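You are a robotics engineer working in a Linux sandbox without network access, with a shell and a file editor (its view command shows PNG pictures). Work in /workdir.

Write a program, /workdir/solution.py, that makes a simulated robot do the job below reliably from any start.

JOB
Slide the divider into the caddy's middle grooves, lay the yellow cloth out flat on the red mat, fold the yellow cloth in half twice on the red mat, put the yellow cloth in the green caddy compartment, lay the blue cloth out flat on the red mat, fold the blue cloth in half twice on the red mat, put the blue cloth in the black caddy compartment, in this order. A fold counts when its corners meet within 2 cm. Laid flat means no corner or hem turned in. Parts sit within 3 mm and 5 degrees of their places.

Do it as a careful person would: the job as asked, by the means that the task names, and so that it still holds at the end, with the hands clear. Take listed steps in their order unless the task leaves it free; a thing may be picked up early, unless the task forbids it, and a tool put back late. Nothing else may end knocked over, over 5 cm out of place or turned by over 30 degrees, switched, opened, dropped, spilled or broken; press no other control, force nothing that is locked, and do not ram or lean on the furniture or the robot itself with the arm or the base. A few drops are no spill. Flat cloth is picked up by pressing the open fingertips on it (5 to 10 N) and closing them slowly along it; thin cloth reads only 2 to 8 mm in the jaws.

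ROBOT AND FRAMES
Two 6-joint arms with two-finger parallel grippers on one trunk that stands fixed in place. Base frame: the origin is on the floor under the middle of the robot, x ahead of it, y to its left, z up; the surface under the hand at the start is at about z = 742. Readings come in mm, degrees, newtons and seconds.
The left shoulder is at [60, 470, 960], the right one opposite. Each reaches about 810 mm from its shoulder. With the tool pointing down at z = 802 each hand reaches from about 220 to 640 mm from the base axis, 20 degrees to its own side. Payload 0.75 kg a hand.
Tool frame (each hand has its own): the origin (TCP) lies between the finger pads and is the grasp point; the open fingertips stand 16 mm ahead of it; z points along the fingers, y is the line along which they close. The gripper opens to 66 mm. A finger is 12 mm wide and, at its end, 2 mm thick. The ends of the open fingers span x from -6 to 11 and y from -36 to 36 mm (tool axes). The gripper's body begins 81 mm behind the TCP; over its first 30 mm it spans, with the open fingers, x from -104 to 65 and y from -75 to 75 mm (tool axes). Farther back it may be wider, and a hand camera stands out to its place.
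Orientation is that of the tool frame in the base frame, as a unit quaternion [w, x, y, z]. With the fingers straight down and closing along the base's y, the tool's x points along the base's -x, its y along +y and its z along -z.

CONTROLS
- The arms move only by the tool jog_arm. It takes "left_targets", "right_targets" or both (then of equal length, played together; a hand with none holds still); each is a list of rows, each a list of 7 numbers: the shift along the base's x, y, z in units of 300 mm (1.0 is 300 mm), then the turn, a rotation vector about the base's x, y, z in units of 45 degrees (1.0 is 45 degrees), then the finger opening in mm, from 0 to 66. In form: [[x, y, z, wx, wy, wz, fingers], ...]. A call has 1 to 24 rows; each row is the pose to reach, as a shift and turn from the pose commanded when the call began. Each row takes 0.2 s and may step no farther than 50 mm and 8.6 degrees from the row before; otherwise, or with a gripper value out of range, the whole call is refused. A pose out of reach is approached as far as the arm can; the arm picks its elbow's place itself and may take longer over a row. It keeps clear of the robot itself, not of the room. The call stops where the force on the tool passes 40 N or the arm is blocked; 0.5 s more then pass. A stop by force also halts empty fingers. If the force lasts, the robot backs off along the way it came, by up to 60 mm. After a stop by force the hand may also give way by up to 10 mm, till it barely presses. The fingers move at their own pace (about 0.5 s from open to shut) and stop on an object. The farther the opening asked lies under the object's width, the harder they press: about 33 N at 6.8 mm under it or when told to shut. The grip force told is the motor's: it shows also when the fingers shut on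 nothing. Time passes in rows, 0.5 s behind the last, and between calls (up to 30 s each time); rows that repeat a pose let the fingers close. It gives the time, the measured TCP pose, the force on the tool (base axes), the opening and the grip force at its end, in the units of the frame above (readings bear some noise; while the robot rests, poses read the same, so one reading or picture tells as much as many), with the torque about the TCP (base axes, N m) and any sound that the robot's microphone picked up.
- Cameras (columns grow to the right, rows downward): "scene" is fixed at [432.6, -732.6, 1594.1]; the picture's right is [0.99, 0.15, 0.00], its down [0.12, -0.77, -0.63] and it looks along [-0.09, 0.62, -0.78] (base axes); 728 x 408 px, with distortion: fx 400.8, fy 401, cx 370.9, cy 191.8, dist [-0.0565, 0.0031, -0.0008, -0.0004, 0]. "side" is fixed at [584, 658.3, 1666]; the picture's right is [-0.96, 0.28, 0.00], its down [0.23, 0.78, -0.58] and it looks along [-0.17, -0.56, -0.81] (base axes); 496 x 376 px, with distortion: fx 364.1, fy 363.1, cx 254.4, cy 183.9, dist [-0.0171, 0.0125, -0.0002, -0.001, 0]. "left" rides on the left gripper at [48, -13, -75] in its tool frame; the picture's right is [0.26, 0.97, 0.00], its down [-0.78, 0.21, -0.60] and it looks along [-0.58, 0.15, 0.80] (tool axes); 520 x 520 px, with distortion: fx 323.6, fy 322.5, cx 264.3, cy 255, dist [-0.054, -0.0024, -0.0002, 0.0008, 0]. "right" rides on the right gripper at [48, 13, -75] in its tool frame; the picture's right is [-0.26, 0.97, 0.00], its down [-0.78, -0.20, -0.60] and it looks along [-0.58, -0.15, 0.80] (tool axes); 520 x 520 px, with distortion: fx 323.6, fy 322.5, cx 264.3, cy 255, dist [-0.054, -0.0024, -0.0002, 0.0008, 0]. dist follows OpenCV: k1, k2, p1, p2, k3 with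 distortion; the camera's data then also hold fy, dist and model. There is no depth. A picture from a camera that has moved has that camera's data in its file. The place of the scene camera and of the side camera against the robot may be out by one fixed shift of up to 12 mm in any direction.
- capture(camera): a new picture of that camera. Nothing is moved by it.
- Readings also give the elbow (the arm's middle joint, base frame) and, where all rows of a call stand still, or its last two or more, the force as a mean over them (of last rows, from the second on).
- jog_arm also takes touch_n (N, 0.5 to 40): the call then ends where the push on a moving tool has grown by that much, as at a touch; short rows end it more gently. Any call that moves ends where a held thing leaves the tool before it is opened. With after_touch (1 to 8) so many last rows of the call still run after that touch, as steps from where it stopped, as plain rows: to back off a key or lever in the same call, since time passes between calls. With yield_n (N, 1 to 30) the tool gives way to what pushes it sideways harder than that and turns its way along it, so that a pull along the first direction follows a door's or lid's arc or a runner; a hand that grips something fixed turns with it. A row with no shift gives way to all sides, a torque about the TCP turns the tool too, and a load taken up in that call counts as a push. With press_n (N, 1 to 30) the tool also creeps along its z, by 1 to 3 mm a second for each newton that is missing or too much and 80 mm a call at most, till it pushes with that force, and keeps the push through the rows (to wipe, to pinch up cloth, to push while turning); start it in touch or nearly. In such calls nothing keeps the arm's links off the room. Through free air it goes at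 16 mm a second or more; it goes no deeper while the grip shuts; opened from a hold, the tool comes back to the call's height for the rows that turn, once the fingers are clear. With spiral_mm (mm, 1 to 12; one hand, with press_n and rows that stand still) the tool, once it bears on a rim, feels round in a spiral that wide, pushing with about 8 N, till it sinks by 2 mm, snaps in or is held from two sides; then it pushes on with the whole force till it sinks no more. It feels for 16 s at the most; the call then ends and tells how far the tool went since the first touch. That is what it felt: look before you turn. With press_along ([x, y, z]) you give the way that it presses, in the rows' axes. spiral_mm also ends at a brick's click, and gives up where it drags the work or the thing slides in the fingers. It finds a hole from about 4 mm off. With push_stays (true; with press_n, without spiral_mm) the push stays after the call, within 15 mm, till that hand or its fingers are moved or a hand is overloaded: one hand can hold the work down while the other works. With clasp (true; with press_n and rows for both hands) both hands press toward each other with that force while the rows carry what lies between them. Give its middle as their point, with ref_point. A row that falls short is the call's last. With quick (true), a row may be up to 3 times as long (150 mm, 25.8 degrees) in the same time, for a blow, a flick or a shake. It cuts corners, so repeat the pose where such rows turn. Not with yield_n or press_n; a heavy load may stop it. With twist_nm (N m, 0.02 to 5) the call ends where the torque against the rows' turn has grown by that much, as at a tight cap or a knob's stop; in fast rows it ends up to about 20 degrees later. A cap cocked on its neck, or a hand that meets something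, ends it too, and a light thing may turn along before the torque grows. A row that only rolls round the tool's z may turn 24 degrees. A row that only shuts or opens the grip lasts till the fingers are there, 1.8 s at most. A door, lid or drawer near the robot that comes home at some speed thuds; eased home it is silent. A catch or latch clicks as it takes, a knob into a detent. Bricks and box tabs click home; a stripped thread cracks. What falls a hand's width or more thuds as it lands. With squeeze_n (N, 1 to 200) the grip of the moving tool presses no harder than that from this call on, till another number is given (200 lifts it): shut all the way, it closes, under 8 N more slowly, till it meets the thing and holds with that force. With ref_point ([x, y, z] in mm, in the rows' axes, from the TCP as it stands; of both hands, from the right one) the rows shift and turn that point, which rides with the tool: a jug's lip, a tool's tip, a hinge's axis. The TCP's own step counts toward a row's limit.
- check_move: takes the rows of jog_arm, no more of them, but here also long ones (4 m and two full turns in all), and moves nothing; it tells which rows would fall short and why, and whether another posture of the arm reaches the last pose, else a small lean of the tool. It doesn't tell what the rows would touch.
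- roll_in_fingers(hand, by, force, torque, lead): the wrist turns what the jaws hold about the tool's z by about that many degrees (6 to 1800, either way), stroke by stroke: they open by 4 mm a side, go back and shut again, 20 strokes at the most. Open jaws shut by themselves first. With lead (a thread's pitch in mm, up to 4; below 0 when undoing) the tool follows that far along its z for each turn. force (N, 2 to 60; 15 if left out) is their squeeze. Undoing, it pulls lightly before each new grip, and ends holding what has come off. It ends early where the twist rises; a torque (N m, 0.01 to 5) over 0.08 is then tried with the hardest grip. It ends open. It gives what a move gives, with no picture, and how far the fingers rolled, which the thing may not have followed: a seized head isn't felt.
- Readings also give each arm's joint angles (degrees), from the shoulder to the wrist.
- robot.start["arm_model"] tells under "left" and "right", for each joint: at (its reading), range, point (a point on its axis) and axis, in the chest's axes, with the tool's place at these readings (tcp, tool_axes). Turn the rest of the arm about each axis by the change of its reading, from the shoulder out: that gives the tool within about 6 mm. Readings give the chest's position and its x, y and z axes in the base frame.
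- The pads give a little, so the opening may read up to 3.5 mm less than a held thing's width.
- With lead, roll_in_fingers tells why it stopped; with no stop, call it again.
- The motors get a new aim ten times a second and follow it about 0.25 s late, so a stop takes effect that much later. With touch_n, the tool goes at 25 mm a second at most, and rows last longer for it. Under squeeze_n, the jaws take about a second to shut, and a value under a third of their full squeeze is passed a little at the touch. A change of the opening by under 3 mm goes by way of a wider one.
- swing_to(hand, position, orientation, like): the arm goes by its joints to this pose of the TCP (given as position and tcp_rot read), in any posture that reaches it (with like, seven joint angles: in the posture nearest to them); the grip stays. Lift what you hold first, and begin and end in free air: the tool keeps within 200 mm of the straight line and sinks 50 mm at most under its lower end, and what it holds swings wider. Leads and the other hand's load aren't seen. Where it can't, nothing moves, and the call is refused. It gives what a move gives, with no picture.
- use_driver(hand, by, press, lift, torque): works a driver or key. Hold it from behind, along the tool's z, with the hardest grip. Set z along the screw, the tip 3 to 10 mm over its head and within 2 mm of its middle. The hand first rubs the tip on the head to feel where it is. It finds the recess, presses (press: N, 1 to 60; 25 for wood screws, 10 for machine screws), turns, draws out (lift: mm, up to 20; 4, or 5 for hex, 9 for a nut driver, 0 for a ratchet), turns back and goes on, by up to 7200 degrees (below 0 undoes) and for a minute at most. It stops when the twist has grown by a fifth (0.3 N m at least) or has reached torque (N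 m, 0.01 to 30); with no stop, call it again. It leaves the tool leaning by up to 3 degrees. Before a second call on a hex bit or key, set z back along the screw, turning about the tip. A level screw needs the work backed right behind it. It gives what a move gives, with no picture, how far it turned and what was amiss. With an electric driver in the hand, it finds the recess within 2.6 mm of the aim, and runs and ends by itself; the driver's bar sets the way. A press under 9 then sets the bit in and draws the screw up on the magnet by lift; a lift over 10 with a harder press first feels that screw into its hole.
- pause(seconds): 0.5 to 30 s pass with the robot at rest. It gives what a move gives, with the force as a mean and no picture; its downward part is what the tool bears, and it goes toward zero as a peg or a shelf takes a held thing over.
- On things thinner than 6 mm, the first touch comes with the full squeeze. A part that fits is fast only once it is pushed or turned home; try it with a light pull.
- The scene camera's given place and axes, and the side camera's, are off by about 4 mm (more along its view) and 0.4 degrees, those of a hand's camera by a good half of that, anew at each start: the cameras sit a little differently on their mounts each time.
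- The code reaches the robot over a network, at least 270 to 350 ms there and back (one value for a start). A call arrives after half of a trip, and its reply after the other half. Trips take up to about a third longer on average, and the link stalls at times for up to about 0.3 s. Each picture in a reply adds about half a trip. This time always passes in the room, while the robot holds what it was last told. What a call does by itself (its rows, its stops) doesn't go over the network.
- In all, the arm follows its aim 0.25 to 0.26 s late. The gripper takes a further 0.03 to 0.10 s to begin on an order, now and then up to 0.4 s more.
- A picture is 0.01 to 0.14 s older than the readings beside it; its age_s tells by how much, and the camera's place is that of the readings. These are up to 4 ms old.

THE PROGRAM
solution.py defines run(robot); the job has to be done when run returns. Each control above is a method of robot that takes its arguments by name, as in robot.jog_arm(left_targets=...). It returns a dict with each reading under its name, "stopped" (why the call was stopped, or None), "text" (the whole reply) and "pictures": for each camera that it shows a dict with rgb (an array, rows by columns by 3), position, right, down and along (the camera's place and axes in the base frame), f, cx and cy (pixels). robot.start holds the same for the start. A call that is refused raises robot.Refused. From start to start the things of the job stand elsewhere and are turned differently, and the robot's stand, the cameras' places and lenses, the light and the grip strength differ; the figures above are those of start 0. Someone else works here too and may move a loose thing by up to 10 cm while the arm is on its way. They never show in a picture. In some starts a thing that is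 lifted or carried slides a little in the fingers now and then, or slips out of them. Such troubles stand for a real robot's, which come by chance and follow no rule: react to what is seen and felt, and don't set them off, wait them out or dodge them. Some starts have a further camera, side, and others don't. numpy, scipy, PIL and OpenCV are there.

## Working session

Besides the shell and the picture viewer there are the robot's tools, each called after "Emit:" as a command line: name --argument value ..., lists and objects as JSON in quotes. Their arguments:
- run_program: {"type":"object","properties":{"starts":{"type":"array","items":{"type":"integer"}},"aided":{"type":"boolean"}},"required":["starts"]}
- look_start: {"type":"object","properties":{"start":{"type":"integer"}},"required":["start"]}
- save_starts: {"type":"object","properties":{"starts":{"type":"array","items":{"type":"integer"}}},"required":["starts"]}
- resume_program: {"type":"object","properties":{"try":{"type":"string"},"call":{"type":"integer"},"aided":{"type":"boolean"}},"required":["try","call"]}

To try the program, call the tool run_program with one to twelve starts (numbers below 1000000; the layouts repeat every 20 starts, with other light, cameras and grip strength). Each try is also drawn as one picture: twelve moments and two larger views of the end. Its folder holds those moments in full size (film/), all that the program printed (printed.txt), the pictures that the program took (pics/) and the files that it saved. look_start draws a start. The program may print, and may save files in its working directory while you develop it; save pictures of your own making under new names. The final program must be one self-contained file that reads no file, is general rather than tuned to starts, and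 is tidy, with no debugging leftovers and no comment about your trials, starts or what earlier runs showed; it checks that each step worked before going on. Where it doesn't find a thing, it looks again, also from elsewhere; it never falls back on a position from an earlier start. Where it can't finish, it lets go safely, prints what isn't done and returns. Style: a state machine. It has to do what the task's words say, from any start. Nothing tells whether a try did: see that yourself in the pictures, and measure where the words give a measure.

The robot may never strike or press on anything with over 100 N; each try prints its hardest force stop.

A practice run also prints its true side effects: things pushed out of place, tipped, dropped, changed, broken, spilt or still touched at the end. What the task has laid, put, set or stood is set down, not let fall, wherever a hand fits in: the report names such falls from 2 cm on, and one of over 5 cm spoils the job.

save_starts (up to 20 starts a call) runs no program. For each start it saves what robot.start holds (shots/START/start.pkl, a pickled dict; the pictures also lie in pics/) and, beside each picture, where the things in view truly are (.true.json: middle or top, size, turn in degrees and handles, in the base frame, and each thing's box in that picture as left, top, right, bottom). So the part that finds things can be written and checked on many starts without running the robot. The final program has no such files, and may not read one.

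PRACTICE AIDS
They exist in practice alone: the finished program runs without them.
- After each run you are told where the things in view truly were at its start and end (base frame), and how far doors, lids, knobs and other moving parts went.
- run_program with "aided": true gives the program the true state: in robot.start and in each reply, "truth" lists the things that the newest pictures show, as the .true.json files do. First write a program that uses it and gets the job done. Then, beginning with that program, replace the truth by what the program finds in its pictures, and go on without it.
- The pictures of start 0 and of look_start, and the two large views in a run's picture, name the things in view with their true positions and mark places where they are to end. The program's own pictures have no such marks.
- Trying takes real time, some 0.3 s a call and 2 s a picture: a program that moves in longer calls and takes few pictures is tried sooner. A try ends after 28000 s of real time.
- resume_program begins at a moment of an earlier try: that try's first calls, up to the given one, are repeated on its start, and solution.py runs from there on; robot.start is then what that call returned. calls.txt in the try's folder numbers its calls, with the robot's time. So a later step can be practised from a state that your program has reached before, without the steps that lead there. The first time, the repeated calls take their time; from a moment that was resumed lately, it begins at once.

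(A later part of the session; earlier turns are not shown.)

```bash
cd /workdir; cat src/e1_handling.py src/e2_machine.py src/g_job.py dev/hook.py dev/e18.py
```

```text
# ---------------------------------------------------------------- pinching and laying cloth

CLOTH = 296.0
PINCH = 48.0


def pinch_at(rig, hand, xy, closing, opening, turn_by=0.0, z=MAT_Z):
    """The pose for a pinch there that leaves the wrist room to turn by so much, or None."""
    arm = rig.arms[hand]
    liked = arm.radial(xy) - np.clip(turn_by / 2, -70, 70)
    off = wrap(heading(closing) + 90 - liked, 180)
    for yaw in (liked + off, liked + off - math.copysign(180, off)):
        pose = arm.leaning(at(xy, z + 1), yaw, level=True, grip=opening)
        if pose and arm.within_turn(xy, yaw) == yaw and (
                not rig.holds(OTHER[hand]) or rig.clearance({hand: pose}) > 5):
            return pose
    return None


def tilted(pose, way, degrees):
    """The pose with the fingertip on that side lower than the other."""
    closing = unit(pose.matrix[:2, 1])
    return pose.but(lean=pose.lean - degrees * closing * np.sign(closing @ way)).with_tip_at(pose.tip)


def edge_pinch(rig, hand, edge, inward, bite, tilt, turn_by=0.0):
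    """A pinch with one fingertip on the mat, which takes all the layers at an edge, or None."""
    opening = bite + 13
    pose = pinch_at(rig, hand, edge + inward * (bite - opening / 2), inward, opening, turn_by)
    return pose and tilted(pose, -inward, tilt)


def corner_pinch(rig, hand, corner, closing, opening, turn_by, depth=12.0):
    """A pinch so deep inside a corner, along a hem or the diagonal, as near to a direction as the arm can do it."""
    angle = math.radians(np.clip(corner.angle, 20, 170))
    choices = [(corner.tip + corner.inward * depth * min(1 / math.sin(angle / 2), 2.0), corner.inward)]
    for k, hem in enumerate(corner.edges):
        inside = left_of(hem) * (1 - 2 * k)
        choices.append((corner.tip + depth * inside + hem * (depth + np.clip(depth / math.tan(angle), 0, 18)), hem))
    poses = (pinch_at(rig, hand, outer + way * opening / 2, way, opening, turn_by)
             for outer, way in sorted(choices, key=lambda choice: -abs(choice[1] @ closing)))
    return next((pose for pose in poses if pose is not None), None)


def viewing(pose):
    """The pose drawn back so that its camera sees the place of the pinch."""
    return pose.but(by=pose.matrix @ [25, 0, -115])


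def apart(rig, poses, free=HANDS):
    """Two hands' poses, the free ones leaning about their level fingertips until the grippers are clear of each other."""
    for lean in range(0, 32, 2):
        leaning = dict(poses)
        for hand in free:
            pose, way = poses[hand], toward(poses[hand].yaw)
            way = way * np.sign(way @ (poses[OTHER[hand]].tip - pose.tip)[:2])
            leaning[hand] = pose.but(lean=pose.lean + lean * way).with_tip_at(pose.tip)
        if rig.clearance(leaning) > 18:
            break
    return leaning


def line_pinch(rig, hand, spot, inward, camera_inside=False):
    """A pinch across a line at one of its ends, or None."""
    arm, tip = rig.arms[hand], at(spot, MAT_Z + 1)
    pose = Pose(tip, heading(inward) + 180 * camera_inside, grip=PINCH).with_tip_at(tip)
    lean = arm.least_lean(arm.read_of(pose), inward, 38)
    if lean is None:
        return None
    return pose.but(lean=(lean + min(lean, 2)) * inward).with_tip_at(tip + at(inward, 0.3) * min(lean, 5))


def touch_down(rig, poses):
    """Set the fingertips on the cloth, making up for the arm's lag on the last stretch."""
    if rig.move({hand: pose.but(by=22 * UP) for hand, pose in poses.items()}, step=36):
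        return False
    misses = {hand: (pose.tip - rig.pose(hand).tip) * [1, 1, 0] for hand, pose in poses.items()}
    if max(map(length, misses.values())) > 16:
        return False
    for share in (0.7, 0.3, 0):
        if rig.move({hand: pose.but(by=UP + share * misses[hand]) for hand, pose in poses.items()}, step=12):
            return False
        poses = {hand: pose for hand, pose in poses.items() if rig.pose(hand).tip[2] > pose.tip[2] + 7}
        if not poses:
            break
    return True


def pressed_lag(rig, hand, shift):
    """By how much pressing fingertips stay behind in a shift: only the turn of the whole arm lags."""
    sideways = toward(rig.arms[hand].radial(rig.pose(hand).position) + 90)
    return 14 * sideways * np.clip(sideways @ shift / 6, -1, 1)


def sweep(rig, spots, shifts):
    """Press the shut fingertips on the cloth and slide them, which takes its top layer along."""
    poses = {}
    for hand, spot in spots.items():
        outermost = max(spot, spot + shifts[hand], key=lambda xy: length(xy - rig.arms[hand].shoulder[:2]))
        pose = rig.arms[hand].leaning(at(outermost, MAT_Z + 1), -SIDE[hand] * 60, grip=3.0)
        if pose is None:
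            return
        poses[hand] = pose.with_tip_at(at(spot, MAT_Z + 1))
    if rig.move({hand: pose.but(by=70 * UP) for hand, pose in poses.items()}) or not touch_down(rig, poses):
        return
    count = max(math.ceil(max(map(length, shifts.values())) / 9), 4)
    steps = [(0, 0)] * 3 + [(k / count, min(k / 2, 1)) for k in range(1, count + 1)] + [(1, 1), (1, 0.3)]
    rig.jog({hand: [rig.read(hand).but(by=at(share * shift + lead * pressed_lag(rig, hand, shift), 0)) for share, lead in steps]
             for hand, shift in shifts.items()}, press_n=4, press_along=[0, 0, -1])
    rig.move({hand: rig.pose(hand).but(by=70 * UP) for hand in poses})


V = dict(bare=16, inset=3, crease=3, span=8, across=True, push=5)


def pinch(rig, poses, shifts=None, press=7):
    """Press the open fingertips on the cloth and close them, shifting meanwhile. Gives whether all hold it."""
    if not touch_down(rig, poses):
        return False
    rows = {}
    for hand, pose in poses.items():
        shift = (shifts or {}).get(hand, np.zeros(2))
        lag = pressed_lag(rig, hand, shift)
        rows[hand] = [rig.read(hand).but(grip=pose.grip * (1 - share), by=at(share * shift + min(3 * share, 1) * lag, 0))
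                      for share in np.r_[np.zeros(6), np.arange(1, 7) / 6, 1, 1]]
    rig.jog(rows, press_n=press, press_along=[0, 0, -1], squeeze_n=40)
    for _ in range(2):
        if any(rig.opening(hand) > 7 for hand in poses):
            rig.jog({hand: [rig.read(hand)] * 2 for hand in poses}, press_n=7, press_along=[0, 0, -1])
    slack = [hand for hand in poses if rig.squeeze(hand) < 15 and rig.opening(hand) > 0.6]
    if slack:
        rig.jog({hand: [rig.read(hand).but(grip=grip) for grip in (rig.opening(hand) + 1.5, 0, 0)] for hand in slack})
    return all(map(rig.holds, poses))


def unpinch(rig, shifts, opening):
    """Open the fingers while they press and slide, which draws the pinched ridge flat, and lift them."""
    shares = (0, 0, 0.2, 0.4, 0.6, 0.8, 1, 1)
    rig.jog({hand: [rig.read(hand).but(grip=opening * share, by=at(shift * share, 0)) for share in shares]
             for hand, shift in shifts.items()}, press_n=6, press_along=[0, 0, -1])
    rig.move({hand: rig.pose(hand).but(by=50 * UP) for hand in shifts})


def lay(rig, end, chord, span, hang, travel, tilt=0.0, tilt_out=0.0):
    """Let the cloth hang between both hands, and lay it down by drawing it along to an end.

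    The line from the right hand to the left turns to the heading chord. A travel above zero goes
    to the left of that line. The hem lands on a gentle slope, so that it trails. Gives whether
    both hands still hold.
    """
    now = {hand: rig.pose(hand) for hand in HANDS}
    line = (now["left"].tip - now["right"].tip)[:2]
    middle = now["right"].tip[:2] + line / 2
    turn_by = wrap(chord - heading(line))
    path = travel * toward(chord + 90)
    start = end - path

    def poses(spot, height, turned, gap, tilted):
        pair = {}
        for hand, arm in rig.arms.items():
            tip = at(spot + SIDE[hand] * toward(heading(line) + turned * turn_by) * gap / 2, MAT_Z + height)
            back = tilted * tilt * unit(path) * (1 if path @ toward(arm.radial(tip)) < 0 else tilt_out)
            pair[hand] = Pose(tip, arm.within_turn(tip, now[hand].yaw + turned * turn_by), -back, 0).with_tip_at(tip)
        return apart(rig, pair)

    rise = [(middle, 100, 0.1, np.clip(length(line), span - 25, span) - 6, 0), ((middle + start) / 2, hang + 60, 0.7, span - 8, 0),
            (start, hang + 35, 1, span - 6, 0)]
    landed = 1 - (hang - 50) / abs(travel)
    fall = [(start + share * path, height, 1, span - 4, share) for share, height in ((landed, hang - 40), (1, 11))]
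    for stations, step, rest in ((rise, 40, 2), (fall, 20 + hang / 18, 0)):
        pairs = [poses(*station) for station in stations]
        stopped = rig.move({hand: [pair[hand] for pair in pairs] for hand in HANDS}, step, rest)
        if stopped or not all(map(rig.holds, HANDS)):
            return False
    return True


def let_go(rig, hands, opening, z=MAT_Z + 4, away=(0.0, 0.0)):
    """Bring the fingertips down to a height, open them, and draw them out of the cloth."""
    ways = {}
    for hand in hands:
        now = rig.pose(hand)
        upright = now.but(lean=(0, 0)) if now.tip[2] > z + 60 and rig.clearance({}) > 90 else now
        down = upright.with_tip_at(at(now.tip, min(z, now.tip[2])))
        opened = down.but(grip=opening)
        ways[hand] = [down, opened, opened, opened.but(by=at(away, 0) - 20 * down.matrix[:, 2]),
                      opened.but(by=at(away, 30) - 45 * down.matrix[:, 2])]
    if ways and rig.move(ways, step=36):
        rig.jog({hand: [rig.read(hand).but(grip=opening, by=height * UP) for height in (0, 0, 0, 25, 50)] for hand in hands})


# ---------------------------------------------------------------- state machines

class Machine:
    """States are methods that give the name of the next state; each may be entered only so often."""

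    FIRST = None
    LIMITS = {}

    def work(self):
        """Gives whether the machine came to its goal."""
        self.visits = dict.fromkeys(self.LIMITS, 0)
        state = self.FIRST
        while state != "done":
            self.visits[state] += 1
            if self.visits[state] > self.LIMITS[state]:
                return False
            state = getattr(self, state)()
        return True


# ---------------------------------------------------------------- the whole job

class Job(Machine):
    FIRST = "find_mat"
    LIMITS = dict(find_mat=5, set_divider=1, stow_yellow=1, stow_blue=1, give_up=0)
    STEPS = dict(set_divider="sliding the divider into the caddy's middle grooves",
                 stow_yellow="laying out, folding and stowing the yellow cloth",
                 stow_blue="laying out, folding and stowing the blue cloth")

    def __init__(self, rig):
        self.rig = rig
        self.mat = self.caddy = self.green_side = None
        self.to_do = dict(self.STEPS)

    def after(self, state, worked):
        if not worked:
            return "give_up"
        del self.to_do[state]
        return next(iter(self.to_do), "done")

    def find_mat(self):
        rig, attempt = self.rig, self.visits["find_mat"] - 1
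        if attempt:
            rig.move({hand: Pose([380, side * (640 - 120 * attempt), 1060], -side * (45 + 15 * attempt))
                      for hand, side in SIDE.items()})
        mats = [find_mat(rig.picture(camera)) for camera in (HANDS if attempt > 1 else rig.fixed)]
        mats = [mat for mat in mats if mat]
        if not mats:
            return "find_mat"
        self.mat = Frame(np.mean([mat.origin for mat in mats], axis=0), np.mean([mat.yaw for mat in mats]))
        rig.calibrate(self.mat)
        return "set_divider"

    def set_divider(self):
        job = DividerJob(self.rig, self.mat)
        worked = job.work()
        self.caddy, self.green_side = job.caddy, job.green_side
        return self.after("set_divider", worked)

    def stow_yellow(self):
        return self.after("stow_yellow", ClothJob(self.rig, self.mat, self.caddy, "yellow", self.green_side).work())

    def stow_blue(self):
        return self.after("stow_blue", ClothJob(self.rig, self.mat, self.caddy, "blue", -self.green_side).work())


def run(robot):
    rig = Rig(robot)
    job = Job(rig)
    try:
        job.work()
    except robot.Refused as refusal:
        print("A move was refused:", refusal)
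    let_go(rig, [hand for hand in HANDS if rig.arms[hand].grip == 0], OPEN)
    for hand in HANDS:
        rig.park(hand)
    print("Not done: " + "; ".join(job.to_do.values()) if job.to_do else "The job is done.")


# ---- development hooks
import pickle, time, traceback, os, json, glob, sys
np.set_printoptions(suppress=True, precision=1, linewidth=170)
STATE = ['start']
def stack_tag():
    names = []; f = sys._getframe(1)
    while f:
        names.append(f.f_code.co_name); f = f.f_back
    skip = {'stack_tag', 'call', 'jog', 'move', 'look', 'picture', '_logged_look', '_logged_jog', '_logged_move', 'wrapped', 'work', 'run', 'experiment', '<module>', '<listcomp>', '<dictcomp>', 'snap', 'see_mat', 'take_along_hem', 'lay_by_near_hem', 'slide_by_side', '_run'}
    names = names[:names.index('work')] if 'work' in names else names[:6]
    names = [n for n in names if n not in skip][::-1]
    return STATE[0] + ' ' + '.'.join(names[1:])
class Logged:
    def __init__(s, robot):
        s._r = robot; s.start = robot.start; s.Refused = robot.Refused; s.log = []; s.n = 0; s.t0 = time.time(); s.last = robot.start; s.tag = ''
    def __getattr__(s, name):
        f = getattr(s._r, name)
        def call(**kw):
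            t = time.time()
            rep = f(**kw); s.n += 1; tag = stack_tag() + s.tag
            if name == 'capture':
                s.log.append(('cap', kw['camera'], dict(rep, reading=s.last, tag=tag, n=s.n)))
            else:
                if 'clock' in rep: s.last = rep
                s.log.append((name, kw, dict(rep, tag=tag, n=s.n, real=time.time() - t)))
            return rep
        return call
def say(*more):
    with open('trace.txt', 'a') as f: print(*more, file=f)
_jog = Rig.jog
def _logged_jog(rig, rows, **k):
    before = rig.reading['clock']; out = _jog(rig, rows, **k); r = rig.reading
    say('#%d %s t=%.1f n%d' % (rig.robot.n, stack_tag(), r['clock'], len(list(rows.values())[0])), (r['stopped'] or '')[:80], 'REACH' if 'out of reach' in r['text'] else '',
        *['| %s tip%s aim%s yaw%.0f lean%s F%s o%.1f g%.0f' % (h[0], rig.pose(h).tip, rig.arms[h].true_of(rows[h][-1]).tip, rig.pose(h).yaw, rig.pose(h).lean.round(), np.array(r[h + '_contact_force']).round(), r[h + '_opening'], r[h + '_gripper_force']) for h in rows])
    return out
Rig.jog = _logged_jog
_move0 = Rig.move
def _logged_move(rig, *a, **k):
    out = _move0(rig, *a, **k)
    if out: say('   MOVE', stack_tag(), out[:200])
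    return out
Rig.move = _logged_move
_look = Rig.look
def _logged_look(self, camera, *a, **k):
    v = _look(self, camera, *a, **k)
    p = self.robot.log[-1][2]['pictures'][camera]
    p['raw'] = {k: p[k] for k in ('position', 'right', 'down', 'along')}
    p['position'] = v.position; p['right'], p['down'], p['along'] = v.axes; p['cast'] = v.cast
    return v
Rig.look = _logged_look
def snap(rig, cams, tag):
    rig.robot.tag = ' ' + tag
    for c in cams: rig.look(c)
    rig.robot.tag = ''
def start_number(robot):
    return int(os.getcwd().split('start')[-1].split('_')[0])
def checkpoint(rig, name, **extra):
    pickle.dump(dict(arms={h: a.__dict__ for h, a in rig.arms.items()}, fixed=rig.fixed, casts=rig.casts, n=rig.robot.n, **extra), open('cp_%s.pkl' % name, 'wb'))
def wrap_states(cls):
    for name in [n for n in cls.LIMITS if hasattr(cls, n)]:
        def make(name, f):
            def wrapped(self):
                STATE[0] = '%s:%s%d' % (getattr(self, 'colour', 'd')[0], name, self.visits[name])
                if self.rig.reading['clock'] > globals().get('CLOCK', 1e9) + (100 if re.search('fold|check|stow', name) else 0):
                    say('== CLOCK'); self.visits[name] = 999; return name
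                out = f(self); more = ''
                if name in ('inspect', 'check_once', 'check_twice', 'check_stowed') and self.chart is not None and self.chart.area > 3000:
                    q = Quad(self.chart)
                    more = '%dk %s m%.0f r%.0f' % (self.chart.area // 1000, q.sides.round().astype(int), q.missing.max(), q.ragged) + (' l%d@%d' % (q.lacks.max(), q.lacks.argmax()) if self.chart.area > 83000 else '')
                    if name != 'inspect':
                        fo = Folded(self.chart); more = '%.1fk %s b%s' % (self.chart.area / 1000, fo.sides.round().astype(int), np.round(fo.bulges).astype(int))
                    say('   corners', q.corners.round().tolist(), 'free %.2f' % q.free)
                say('==', STATE[0], '->', out, 't=%.0f real=%.0f' % (self.rig.reading['clock'], time.time() - self.rig.robot.t0), more, self.__dict__.pop('note', ''))
                return out
            return wrapped
        setattr(cls, name, make(name, getattr(cls, name)))
for _c in Machine.__subclasses__(): wrap_states(_c)
_cal = Rig.calibrate
def _logged_cal(rig, mat):
    _cal(rig, mat); say('calibrated', mat.origin, rig.arms['left'].errors, rig.arms['right'].errors, rig.fixed); checkpoint(rig, 'start', mat=mat.__dict__)
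Rig.calibrate = _logged_cal
_run = globals().get('run')
def run(robot):
    robot = Logged(robot)
    try:
        (globals().get('experiment') or _run)(robot)
    except Exception:
        traceback.print_exc(file=open('trace.txt', 'a')); print(traceback.format_exc()[-600:])
    finally:
        pickle.dump(robot.log, open('log.pkl', 'wb'))
_check = ClothJob.check_twice
PEELED = [0]
def check_twice(self):
    out = _check(self); rig = self.rig
    if self.chart.area > 3000:
        tips = Folded(self.chart).tips
        rig.move({'right': rig.arms['right'].aiming(at(tips[1] + [15, 15], 748), 75, 50, 200), 'left': rig.arms['left'].aiming(at(tips[0] + [15, -15], 748), -75, 50, 200)}); snap(rig, HANDS, 'closeup')
    if out == 'stow' and K % 2 and PEELED[0] < 2 and rig.reading['clock'] < CLOCK - 120:
        PEELED[0] += 1; return 'peel'
    return out
ClothJob.check_twice = check_twice
_stowed = ClothJob.check_stowed
def check_stowed(self):
    out = _stowed(self); rig = self.rig
    rig.move({'right': rig.arms['right'].aiming(at(self.compartment + [30, -30], 750), 30, 15, 240)}); snap(rig, ['right'], 'closeup')
    return 'done' if out == 'fetch' else out
ClothJob.check_stowed = check_stowed
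_once = ClothJob.fold_once
COUNT = [0]
def fold_once(self):
    k = K + 5 * COUNT[0]; COUNT[0] += 1
    V.update(bare=[16, 12, 20][k % 3], span=[8, 2, 14][k // 3 % 3], across=k % 2 == 0); self.note = (V['bare'], V['span'])
    return _once(self)
ClothJob.fold_once = fold_once
_pinch = pinch
def pinch(rig, poses, shifts=None, press=7):
    out = _pinch(rig, poses, shifts, press)
    say('PINCH', STATE[0], out, [(h, rig.opening(h), rig.squeeze(h)) for h in poses])
    if re.search('twice|stow|hem', STATE[0]): snap(rig, list(poses), 'shut')
    return out
_move = Rig.move
def wrapped(rig, ways, step=44.0, rest=0, **k):
    out = _move(rig, ways, step, rest, **k)
    if rest and re.search('twice|stow', STATE[0]): snap(rig, list(rig.fixed), 'hang')
    return out
Rig.move = wrapped
def experiment(robot):
    global CLOCK, K; CLOCK = 680; K = start_number(robot) % 12; V['across'] = K % 4 < 2
    if K >= 6: Job.STEPS = {k: Job.STEPS[k] for k in ('set_divider', 'stow_blue', 'stow_yellow')}
    _run(robot)
```

```bash
cd /workdir; cat src/a_geometry.py src/c_arm.py src/d1_cloth_sight.py
```

```text
import math
import re

import cv2
import numpy as np
from scipy import ndimage, optimize
from scipy.spatial.transform import Rotation

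HANDS = ("left", "right")
SIDE = {"left": 1.0, "right": -1.0}
OTHER = {"left": "right", "right": "left"}
UP = np.array([0.0, 0.0, 1.0])

TABLE_Z = 740.0
MAT_Z = 742.0
MAT_HALF = np.array([210.0, 200.0])
FINGERTIP = np.array([2.0, 0.0, 16.0])
OPEN = 66.0


# ---------------------------------------------------------------- geometry

def unit(v):
    v = np.asarray(v, float)
    return v / (np.linalg.norm(v) + 1e-12)


def length(v):
    return float(np.linalg.norm(v))


def wrap(degrees, period=360.0):
    return (degrees + period / 2) % period - period / 2


def heading(v):
    return math.degrees(math.atan2(v[1], v[0]))


def toward(degrees):
    return np.array([math.cos(math.radians(degrees)), math.sin(math.radians(degrees))])


def left_of(v):
    return np.array([-v[1], v[0]])


def at(xy, z):
    return np.array([xy[0], xy[1], z], float)


def turn(vector):
    """Rotation matrix of a rotation vector in degrees."""
    return cv2.Rodrigues(np.radians(np.asarray(vector, float)))[0]


def turn_vector(matrix):
    return np.degrees(cv2.Rodrigues(np.ascontiguousarray(matrix))[0].ravel())


def tool(yaw=0.0, lean=0.0, lean_to=None):
    """Fingers down, the camera looking toward yaw, the fingertips leaning toward lean_to."""
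    way = toward(yaw if lean_to is None else lean_to)
    return turn([lean * way[1], -lean * way[0], 0]) @ turn([0, 0, yaw]) @ np.diag([-1.0, 1.0, -1.0])


class Frame:
    """A place and a heading on the table."""

    def __init__(self, origin, yaw):
        self.origin = np.array(origin[:2], float)
        self.yaw = float(yaw)
        self.axes = np.array([toward(yaw), toward(yaw + 90)])

    def world(self, local):
        return self.origin + np.asarray(local, float) @ self.axes

    def local(self, world):
        return (np.asarray(world, float)[..., :2] - self.origin) @ self.axes.T

    def points(self, local):
        local = np.atleast_2d(np.asarray(local, float))
        return np.c_[self.world(local[:, :2]), local[:, 2]]


# ---------------------------------------------------------------- arms

FINGER_PARTS = np.array([[(x, y, z) for z, xs, ys in part for x in xs for y in ys] for part in (
    ((17, (-8, 9), (-1.5, 4)), (-50, (-18, 24), (-1, 30))), ((-32, (-15, 21), (8, 60)), (-62, (-20, 26), (0, 60))))])


class Pose:
    """A hand's place, its heading about the vertical, the lean of its fingers and their opening."""

    def __init__(self, position, yaw, lean=(0.0, 0.0), grip=None):
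        self.position = np.array(position, float)
        self.yaw = float(yaw)
        self.lean = np.array(lean, float)
        self.grip = grip

    @classmethod
    def of(cls, position, matrix, near_yaw):
        fingers = matrix[:, 2]
        lean = unit(fingers[:2]) * math.degrees(math.acos(np.clip(-fingers[2], -1, 1)))
        upright = turn([-lean[1], lean[0], 0]) @ matrix
        return cls(position, near_yaw + wrap(heading(-upright[:2, 0]) - near_yaw), lean)

    @property
    def matrix(self):
        return tool(self.yaw, length(self.lean), heading(self.lean))

    @property
    def tip(self):
        return self.position + self.matrix @ FINGERTIP

    def but(self, position=None, yaw=None, lean=None, grip=None, by=(0, 0, 0)):
        return Pose((self.position if position is None else position) + np.asarray(by, float),
                    self.yaw if yaw is None else yaw, self.lean if lean is None else lean,
                    self.grip if grip is None else grip)

    def with_tip_at(self, tip):
        return self.but(by=np.asarray(tip, float) - self.tip)

    def blend(self, other, share):
        return Pose(self.position + share * (other.position - self.position),
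                    self.yaw + share * (other.yaw - self.yaw), self.lean + share * (other.lean - self.lean),
                    self.grip + share * (other.grip - self.grip))


class Arm:
    """One arm's geometry, and a model of how far its readings lie from the truth.

    The model holds six joint offsets, a shift of the base and the hand camera's seat. It is learnt
    from the edges of the mat in the hand camera's pictures.
    """

    SPAN = 588.0
    PRIOR = np.r_[1.0, 0.5, 0.6, 2.5, 1.6, 2.2, 10.0, 10.0, 2.0, 2.6, 1.5, 2.6, 0.2, 0.2, 0.1]
    BALLS = np.array([[0, 50, -98, 33], [0, -50, -98, 33], [-80, 0, -85, 33], [-40, 0, -110, 25], [45, 0, -88, 27],
                      [0, 0, -105, 40], [0, 0, -150, 42], [0, 25, -50, 25], [0, -25, -50, 25], [0, 0, -5, 30]])
    SLACK = np.diag([0.4, 0.4, 0.4, 0.05, 0.05, 0.05]) ** 2

    def __init__(self, hand, start):
        model = start["arm_model"][hand]
        points = np.array(model["point"], float)
        self.hand = hand
        self.shoulder = points[1] + start["chest position"]
        self.upper = length(points[3] - points[1])
        self.fore = length(points[5] - points[3])
        self.wrist_to_tcp = length(np.array(model["tcp"]) - points[5])
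        self.grip = OPEN
        self.information = np.diag(self.PRIOR ** -2.0)
        self.evidence = np.zeros(len(self.PRIOR))
        self.errors = np.zeros(len(self.PRIOR))

    def radial(self, position):
        return heading(np.asarray(position)[:2] - self.shoulder[:2])

    def within_turn(self, position, yaw):
        """The heading nearest to this one that the wrist reaches there without going round."""
        radial = self.radial(position)
        return float(np.clip(yaw, radial - 165, radial + 165))

    def elbow_for(self, wrists):
        """Where the elbow stands, upward, for wrists at these places."""
        way = wrists - self.shoulder
        flat = np.linalg.norm(way[..., :2], axis=-1, keepdims=True)
        span = np.clip(np.linalg.norm(way, axis=-1, keepdims=True), 50, self.upper + self.fore - 1)
        rise = (np.arctan2(way[..., 2:], flat)
                + np.arccos((self.upper ** 2 + span ** 2 - self.fore ** 2) / (2 * self.upper * span)))
        return self.shoulder + self.upper * (np.cos(rise) * way * [1, 1, 0] / flat + np.sin(rise) * UP)

    def bulk(self, pose):
        """Middles and radii of balls that fill the gripper and the forearm."""
        matrix = pose.matrix
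        wrist = pose.position - self.wrist_to_tcp * matrix[:, 2]
        forearm = np.linspace(wrist, self.elbow_for(wrist), 7)
        return np.vstack([pose.position + self.BALLS[:, :3] @ matrix.T, forearm]), np.r_[self.BALLS[:, 3], [48] * 7]

    def joint_axes(self, pose):
        fingers = pose.matrix[:, 2]
        wrist = pose.position - self.wrist_to_tcp * fingers
        elbow = self.elbow_for(wrist)
        across = unit(np.cross(UP, wrist - self.shoulder))
        forearm = unit(wrist - elbow)
        return [(UP, self.shoulder), (across, self.shoulder), (across, elbow),
                (forearm, wrist), (unit(np.cross(forearm, fingers)), wrist), (fingers, wrist)]

    def least_lean(self, read, way, most):
        """How much farther a pose has to lean that way for the arm to reach it, or None."""
        extra = np.arange(0, most, 1.0)
        leans = np.radians(read.lean + extra[:, None] * way)
        sizes = np.linalg.norm(leans, axis=1, keepdims=True) + 1e-9
        fingers = np.c_[leans / sizes * np.sin(sizes), -np.cos(sizes)]
        wrists = read.tip - (self.wrist_to_tcp + FINGERTIP[2]) * fingers
        elbows = self.elbow_for(wrists)
        forearms = (wrists - elbows) / self.fore
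        across = np.cross(UP, unit(read.tip - self.shoulder))
        fits = ((np.linalg.norm(wrists - self.shoulder, axis=1) < self.SPAN)
                & (elbows[:, 2] > self.shoulder[2] + 0.22 * self.upper)
                & (np.cross(forearms, fingers) @ across > 0.17) & ((forearms * fingers).sum(axis=1) > -0.5))
        return float(extra[fits.argmax()]) if fits.any() else None

    def within_reach(self, read):
        out = toward(self.radial(read.tip))
        extra = self.least_lean(read, out, 95)
        return read.but(lean=read.lean + extra * out).with_tip_at(read.tip) if extra else read

    def leaning(self, tip, yaw, level=False, least=0.0, grip=None):
        """The most upright pose with the fingertips there, or None; if level, both are at one height."""
        out = toward(self.radial(tip))
        way = toward(yaw) * np.sign(toward(yaw) @ out + 1e-9) if level else out
        pose = Pose(tip, yaw, least * way, grip).with_tip_at(tip)
        extra = self.least_lean(self.read_of(pose), way, 38 - least if level else 95)
        return None if extra is None else pose.but(lean=(least + extra + min(extra, 2)) * way).with_tip_at(tip)

    def aiming(self, target, yaw, tilt, distance):
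        """A pose whose camera has a point clear of the fingers, on a line of sight so far off the vertical."""
        pose = Pose(target, yaw, (tilt - 13) * toward(yaw), OPEN)
        sight = at(math.sin(math.radians(tilt)) * toward(yaw), -math.cos(math.radians(tilt)))
        return pose.but(by=-distance * sight - pose.matrix @ [48, 0, -75])

    def error_terms(self, pose, camera=None):
        """How each of the model's numbers shifts and turns the tool, or else its camera, about the TCP."""
        terms = np.zeros((6, len(self.PRIOR)))
        for k, (axis, point) in enumerate(self.joint_axes(pose)):
            terms[:, k] = np.r_[np.radians(np.cross(axis, pose.position - point)), axis]
        terms[:3, 6:9] = np.eye(3)
        if camera is not None:
            terms[:3, 9:12] = pose.matrix
            for k, axis in enumerate(pose.matrix.T):
                terms[:, 12 + k] = np.r_[np.radians(np.cross(axis, pose.position - camera)), axis]
        return terms

    def _moved(self, pose, sign):
        error = sign * self.error_terms(pose) @ self.errors
        return Pose.of(pose.position + error[:3], turn(error[3:]) @ pose.matrix, pose.yaw).but(grip=pose.grip)

    def true_of(self, read):
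        return self._moved(read, 1)

    def read_of(self, true):
        return self._moved(true, -1)

    def learn(self, view, read, mat):
        fit = fit_to_mat(view, mat, read.position, 20.0, 6.0)
        if fit is None:
            return False
        terms = self.error_terms(read, view.position)
        noise = 0.2 * fit[1] + self.SLACK
        surprise = fit[0] - terms @ self.errors
        spread = noise + terms @ np.linalg.solve(self.information, terms.T)
        if surprise @ np.linalg.solve(spread, surprise) > 60:
            return False
        self.information += terms.T @ np.linalg.solve(noise, terms)
        self.evidence += terms.T @ np.linalg.solve(noise, fit[0])
        self.errors = np.linalg.solve(self.information, self.evidence)
        return True

    def place_camera(self, view, read):
        error = self.error_terms(read, view.position) @ self.errors
        view.correct(error[:3], turn(error[3:]), read.position)


class Rig:
    """The robot: moves given as true poses, and pictures with true camera poses."""

    def __init__(self, robot):
        self.robot = robot
        self.reading = robot.start
        self.arms = {hand: Arm(hand, robot.start) for hand in HANDS}
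        self.fixed = {name: None for name in ("scene", "side") if name in robot.start["pictures"]}
        self.casts = {}

    def read(self, hand):
        w, x, y, z = self.reading[hand + "_tcp_rot"]
        position = np.array(self.reading[hand + "_position"], float)
        pose = Pose.of(position, Rotation.from_quat([x, y, z, w]).as_matrix(), self.arms[hand].radial(position))
        return pose.but(grip=self.arms[hand].grip)

    def pose(self, hand):
        return self.arms[hand].true_of(self.read(hand))

    def opening(self, hand):
        return float(self.reading[hand + "_opening"])

    def clearance(self, poses):
        """The gap between the two grippers and forearms; a hand with no pose given stays as it is."""
        (left, left_radii), (right, right_radii) = (self.arms[hand].bulk(poses.get(hand) or self.pose(hand))
                                                    for hand in HANDS)
        return float((np.linalg.norm(left[:, None] - right, axis=2) - left_radii[:, None] - right_radii).min())

    def way_aside(self, hand):
        """The way that takes a hand up and out to its own side."""
        now = self.pose(hand)
        return [now.but(by=UP * max(0, 900 - now.position[2])), Pose([350, SIDE[hand] * 400, 1050], -SIDE[hand] * 45)]

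    def park(self, hand):
        return self.move({hand: self.way_aside(hand)})

    def untangle(self, hand):
        """Swing an arm whose wrist has flipped over back to its usual posture."""
        joints = self.reading[hand + "_joint angles"]
        if abs(joints[4]) < 100 and joints[5] > -5:
            return
        self.move({hand: self.pose(hand).but(by=80 * UP)})
        x, y, z, w = Rotation.from_matrix(tool(-SIDE[hand] * 45)).as_quat()
        self.reading = self.robot.swing_to(hand=hand, position=[380.0, SIDE[hand] * 300, 1020.0],
                                           orientation=[w, x, y, z], like=[28, 0, 0, 100, 0, 80, -17])

    def picture(self, camera):
        view = View(self.robot.capture(camera=camera)["pictures"][camera], self.casts.get(camera))
        self.casts[camera] = view.cast
        return view

    def look(self, camera, learn_from=None):
        view = self.picture(camera)
        if camera in HANDS:
            if learn_from is not None:
                self.arms[camera].learn(view, self.read(camera), learn_from)
            self.arms[camera].place_camera(view, self.read(camera))
            pose = self.pose(camera)
            for part in FINGER_PARTS + [0, self.opening(camera) / 2, 0]:
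                for side in (1, -1):
                    view.blank_out(pose.position + part * [1, side, 1] @ pose.matrix.T)
        elif self.fixed[camera] is not None:
            view.correct(self.fixed[camera][:3], turn(self.fixed[camera][3:]), view.position)
        return view

    def calibrate(self, mat):
        """Learn from the mat's edges where the hands and all the cameras truly are."""
        for x, y, z, yaw, lean in ((-150, 170, 900, -35, 0), (-40, 200, 880, -70, 24), (170, 210, 900, -135, 0),
                                   (50, 220, 960, -105, 0), (-110, 200, 1064, -62, 0)):
            self.move({hand: self.arms[hand].leaning(at(mat.world([x, y * side]), z), yaw * side, least=lean, grip=OPEN)
                       for hand, side in SIDE.items()})
            for hand in HANDS:
                self.look(hand, mat)
        for camera in self.fixed:
            view = self.picture(camera)
            fit = fit_to_mat(view, mat, view.position, 12.0, 0.5)
            self.fixed[camera] = fit and fit[0]

    def jog(self, rows, **options):
        """Play rows of poses as they are to be read, as shifts from the present readings."""
        targets = {}
        for hand, poses in rows.items():
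            now = self.read(hand)
            targets[hand + "_targets"] = [
                [*map(float, (pose.position - now.position) / 300),
                 *map(float, turn_vector(pose.matrix @ now.matrix.T) / 45), float(np.clip(pose.grip, 0, OPEN))]
                for pose in poses]
        try:
            self.reading = self.robot.jog_arm(**targets, **options)
        except self.robot.Refused as refusal:
            return str(refusal)
        for hand, poses in rows.items():
            self.arms[hand].grip = poses[-1].grip
        return self.reading["stopped"]

    def rows_along(self, ways, step):
        """Rows that take the hands together through their true poses, leaning where the reach asks for it."""
        rows = [{hand: self.read(hand) for hand in ways}]
        for k in range(max(map(len, ways.values()))):
            goals = {}
            for hand, way in ways.items():
                goal = self.arms[hand].read_of(way[min(k, len(way) - 1)])
                radial = self.arms[hand].radial(goal.position)
                goals[hand] = goal.but(yaw=radial + wrap(goal.yaw - radial),
                                       grip=rows[-1][hand].grip if goal.grip is None else goal.grip)
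            for row in steps_between(rows[-1], goals, step, 7.0):
                row = {hand: self.arms[hand].within_reach(pose) for hand, pose in row.items()}
                rows += steps_between(rows[-1], row, 48.0, 8.0)
        return rows[1:]

    def move(self, ways, step=44.0, rest=0, **options):
        """Take the hands through their true poses. Gives why they stopped short, or None."""
        rows = self.rows_along({hand: way if isinstance(way, list) else [way] for hand, way in ways.items()}, step)
        gap = min(self.clearance({hand: self.arms[hand].true_of(pose) for hand, pose in row.items()}) for row in rows)
        idle = [hand for hand in HANDS if hand not in ways and self.arms[hand].grip > 0]
        if idle and gap < min(40, self.clearance({}) - 3):
            self.park(idle[0])
        elif gap < min(-12, self.clearance({}) - 3):
            return "the other arm is in the way"
        rows += rows[-1:] * rest
        for _ in range(len(rows) // 20 + 4):
            now = {hand: self.read(hand) for hand in ways}
            now = {hand: pose.but(yaw=rows[0][hand].yaw + wrap(pose.yaw - rows[0][hand].yaw))
                   for hand, pose in now.items()}
            rows = steps_between(now, rows[0], 49.0, 8.2) + rows[1:]
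            stopped = self.jog({hand: [row[hand] for row in rows[:24]] for hand in ways}, **options)
            cut = re.search(r"in row (\d+).*left the tool|out of reach.*?row (\d+)", self.reading["text"])
            if stopped and "left the tool" not in stopped:
                return stopped
            if cut and stopped and any(rows[0][hand].grip == rows[-1][hand].grip == 0 and not self.holds(hand)
                                       for hand in ways):
                return stopped
            rows = rows[int(cut.group(1) or cut.group(2)) if cut else 24:]
            if not rows:
                return None
        return "out of reach"

    def holds(self, hand):
        return self.arms[hand].grip == 0 and self.opening(hand) > 0.6 and self.squeeze(hand) > 1.0

    def squeeze(self, hand):
        return float(self.reading[hand + "_gripper_force"])


def steps_between(starts, goals, step, twist):
    """Even steps of the hands from one set of poses to another."""
    count = 1
    for hand, start in starts.items():
        goal = goals[hand]
        turned = math.hypot(goal.yaw - start.yaw, length(goal.lean - start.lean))
        turned *= 1 + max(length(start.lean), length(goal.lean)) / 300
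        count = max(count, math.ceil(length(goal.position - start.position) / step), math.ceil(turned / twist))
    return [{hand: start.blend(goals[hand], k / count) for hand, start in starts.items()} for k in range(1, count + 1)]


# ---------------------------------------------------------------- the cloth as seen from above

class Chart:
    """Where a cloth lies, from several views, on a grid of millimetres in the mat's frame."""

    LOW = np.array([-270, -222])
    HIGH = np.array([330, 520])

    def __init__(self, mat, colour, views, z=MAT_Z + 1.5):
        self.mat = mat
        local = np.stack(np.meshgrid(*map(np.arange, self.LOW, self.HIGH), indexing="ij"), axis=-1)
        points = np.concatenate([mat.world(local), np.full((*local.shape[:2], 1), z)], axis=-1)
        on_mat = (np.abs(local) < MAT_HALF - 2).all(axis=-1)
        cloth_votes, bare_votes = np.zeros((2, *on_mat.shape))
        for view in views:
            seen = view.colours_at(points)
            cloth = self.cloth_in(seen, colour)
            other = seen.is_blue() if colour == "yellow" else seen.is_yellow()
            bare = ~cloth & (seen.is_mat() | other | (seen.is_table() & ~on_mat))
            weight = view.sharpness_at(points)
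            cloth_votes += weight * cloth
            bare_votes += weight * bare
        self.bare = bare_votes * 1.5 > cloth_votes
        self.mask = ndimage.binary_fill_holes(largest_part(morph(cloth_votes > bare_votes * 1.5, cv2.MORPH_OPEN, 2)))
        self.area = int(self.mask.sum())
        self.middle = mat.world(np.argwhere(self.mask).mean(axis=0) + self.LOW) if self.area else None

    @staticmethod
    def cloth_in(seen, colour):
        if colour == "yellow":
            core = morph(seen.is_yellow(), cv2.MORPH_OPEN, 2)
            return morph(core, cv2.MORPH_DILATE, 4) & (seen.blue < -0.55) & (seen.bright > 25)
        core = morph(morph(seen.is_blue(), cv2.MORPH_OPEN, 2), cv2.MORPH_CLOSE, 11) & ~seen.is_mat()
        rim = morph(core, cv2.MORPH_DILATE, 4) & morph(seen.is_mat(), cv2.MORPH_DILATE, 6)
        return core | (rim & (seen.red < 0.28) & (seen.bright > 50))

    def cells(self, xy):
        return np.moveaxis(self.mat.local(xy) - self.LOW, -1, 0)

    def covers(self, xy):
        return ndimage.map_coordinates(self.mask, self.cells(np.atleast_2d(xy)), order=0)

    def is_bare(self, xy):
        return ndimage.map_coordinates(self.bare, self.cells(np.atleast_2d(xy)), order=0)

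    def has_left(self, earlier):
        """Whether the cloth has gone from where an earlier chart showed it."""
        return (morph(earlier.mask, cv2.MORPH_ERODE, 15) & self.bare).sum() > 1200

    def outline(self):
        """Points a millimetre apart, anticlockwise, and whether bare ground is seen next to each."""
        contour = max(cv2.findContours(self.mask.astype(np.uint8), cv2.RETR_EXTERNAL, cv2.CHAIN_APPROX_NONE)[0], key=len)
        points = self.mat.world(contour[:, 0, ::-1] + self.LOW)
        if cv2.contourArea(points.astype(np.float32), oriented=True) < 0:
            points = points[::-1]
        points = ndimage.gaussian_filter1d(points, 1.5, axis=0, mode="wrap")
        points = np.vstack([points, points[:1]])
        run = np.r_[0, np.cumsum(np.linalg.norm(np.diff(points, axis=0), axis=1))]
        points = np.column_stack([np.interp(np.arange(run[-1]), run, points[:, k]) for k in (0, 1)])
        along = np.roll(points, -3, axis=0) - np.roll(points, 3, axis=0)
        outward = along[:, ::-1] * [1, -1] / np.linalg.norm(along, axis=1, keepdims=True)
        return points + 0.5 * outward, self.is_bare(points + 6 * outward)

    def corners(self, reach=38):
        """The outline's corners, judged by so many millimetres of it on either side."""
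        points, free = self.outline()
        arm = round(0.57 * reach)
        ahead, behind = np.roll(points, -arm, axis=0) - points, points - np.roll(points, arm, axis=0)
        bend = wrap(np.degrees(np.arctan2(ahead[:, 1], ahead[:, 0]) - np.arctan2(behind[:, 1], behind[:, 0])))
        peaks = np.nonzero((bend > 35) & (bend == ndimage.maximum_filter1d(bend, 2 * arm + 1, mode="wrap")))[0]
        return [Corner(np.roll(points, -k, axis=0), np.roll(free, -k), reach) for k in peaks]


def fit_line(points):
    middle = points.mean(axis=0)
    way = np.linalg.svd(points - middle, full_matrices=False)[2][0]
    way = way * np.sign(way @ (points[-1] - points[0]))
    return middle, way, float(np.std((points - middle) @ left_of(way)))


def meeting(point, way, other_point, other_way):
    return point + way * ((other_point - point) @ left_of(other_way)) / (way @ left_of(other_way) + 1e-9)


class Corner:
    """A point of the outline with the two edges that leave it; the cloth lies to the left of the first."""

    def __init__(self, points, free, reach):
        self.reach = reach
        sides = points, np.roll(points[::-1], 1, axis=0)
        lines = [fit_line(side[3 + reach // 16:reach]) for side in sides]
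        self.edges = [line[1] for line in lines]
        self.angle = (heading(self.edges[1]) - heading(self.edges[0])) % 360
        crossing = meeting(*lines[0][:2], *lines[1][:2])
        self.bluntness = length(crossing - points[0]) + lines[0][2] + lines[1][2]
        self.tip = crossing if length(crossing - points[0]) < 7 else points[0]
        self.inward = toward(heading(self.edges[0]) + self.angle / 2)
        self.free = float(np.r_[free[:reach], free[-reach:]].mean())
        self.runs = [self.straight_run(side) for side in sides]

    @staticmethod
    def straight_run(side):
        """The farthest point to which the outline keeps near a straight line."""
        end = 30
        for k in range(35, min(len(side) // 2, 420), 5):
            if np.abs((side[:k] - side[0]) @ left_of(unit(side[k] - side[0]))).max() > 4 + 0.025 * k:
                break
            end = k
        return side[end]

    @property
    def doubt(self):
        """Near zero for a true corner of the cloth that lies flat."""
        return abs(self.angle - 90) / 20 + self.bluntness / 4 + 4 * (1 - self.free)


class Quad:
    """The four-sided figure nearest to a cloth's outline; side k runs anticlockwise from corner k."""

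    def __init__(self, chart):
        points, free = chart.outline()
        box = cv2.boxPoints(cv2.minAreaRect(points.astype(np.float32))).astype(float)
        if cv2.contourArea(box.astype(np.float32), oriented=True) < 0:
            box = box[::-1]
        lines = [self.side_near(points, start, end) for start, end in zip(box, np.roll(box, -1, axis=0))]
        corners = np.array([meeting(*lines[k - 1], *lines[k]) for k in range(4)])
        self.corners = np.roll(corners, -int(np.argmin(corners[:, 0] + np.roll(corners[:, 0], -1))), axis=0)
        self.edges = np.roll(self.corners, -1, axis=0) - self.corners
        self.sides = np.linalg.norm(self.edges, axis=1)
        self.middles = self.corners + self.edges / 2
        self.missing = np.linalg.norm(points - self.corners[:, None], axis=2).min(axis=1)
        depths = [(points - corner) @ left_of(unit(edge)) for corner, edge in zip(self.corners, self.edges)]
        self.ragged = float(np.abs(np.min(depths, axis=0)).max())
        between = np.linalg.norm(points - self.corners[:, None], axis=2).min(axis=0) > 35
        self.wavy = float(np.abs(np.min(depths, axis=0))[between].max(initial=0))
        self.free = float(free.mean())
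        steps = np.stack(np.meshgrid(*[np.arange(2, 30)] * 2), axis=-1).reshape(-1, 2)
        self.lacks = np.array([(~chart.covers(corner + steps @ [unit(self.edges[k]), -unit(self.edges[k - 1])])).sum()
                               for k, corner in enumerate(self.corners)])

    @staticmethod
    def side_near(points, start, end):
        way = unit(end - start)
        share, depth = (points - start) @ way / length(end - start), (points - start) @ left_of(way)
        near = (np.abs(share - 0.5) < 0.42) & (depth < min(0.4 * depth.max(), 0.4 * length(end - start)))
        return fit_line(points[near])[:2] if near.sum() > 10 else (start, way)


class Folded:
    """A folded cloth's four tips, numbered like a Quad's corners, and the middles of its edges."""

    def __init__(self, chart):
        points, free = chart.outline()
        (x, y), self.size, angle = cv2.minAreaRect(points.astype(np.float32))
        ways = [toward(wrap(angle, 90) + 135 + 90 * k) for k in range(4)]
        places = [int(np.argmax(points @ way)) for way in ways]
        self.tips = points[places]
        self.sides = np.linalg.norm(np.roll(self.tips, -1, axis=0) - self.tips, axis=1)
        self.middles, self.inwards, self.bulges = [], [], []
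        for start, end in zip(places, np.roll(places, -1)):
            edge = np.roll(points, -start, axis=0)[:(end - start) % len(points) + 1]
            along = unit(edge[-1] - edge[0])
            self.middles.append(edge[np.argmin(np.abs((edge - (edge[0] + edge[-1]) / 2) @ along))])
            self.inwards.append(left_of(along))
            self.bulges.append(float(np.abs((edge - edge[0]) @ left_of(along)).max()))
        self.free = float(free.mean())
```

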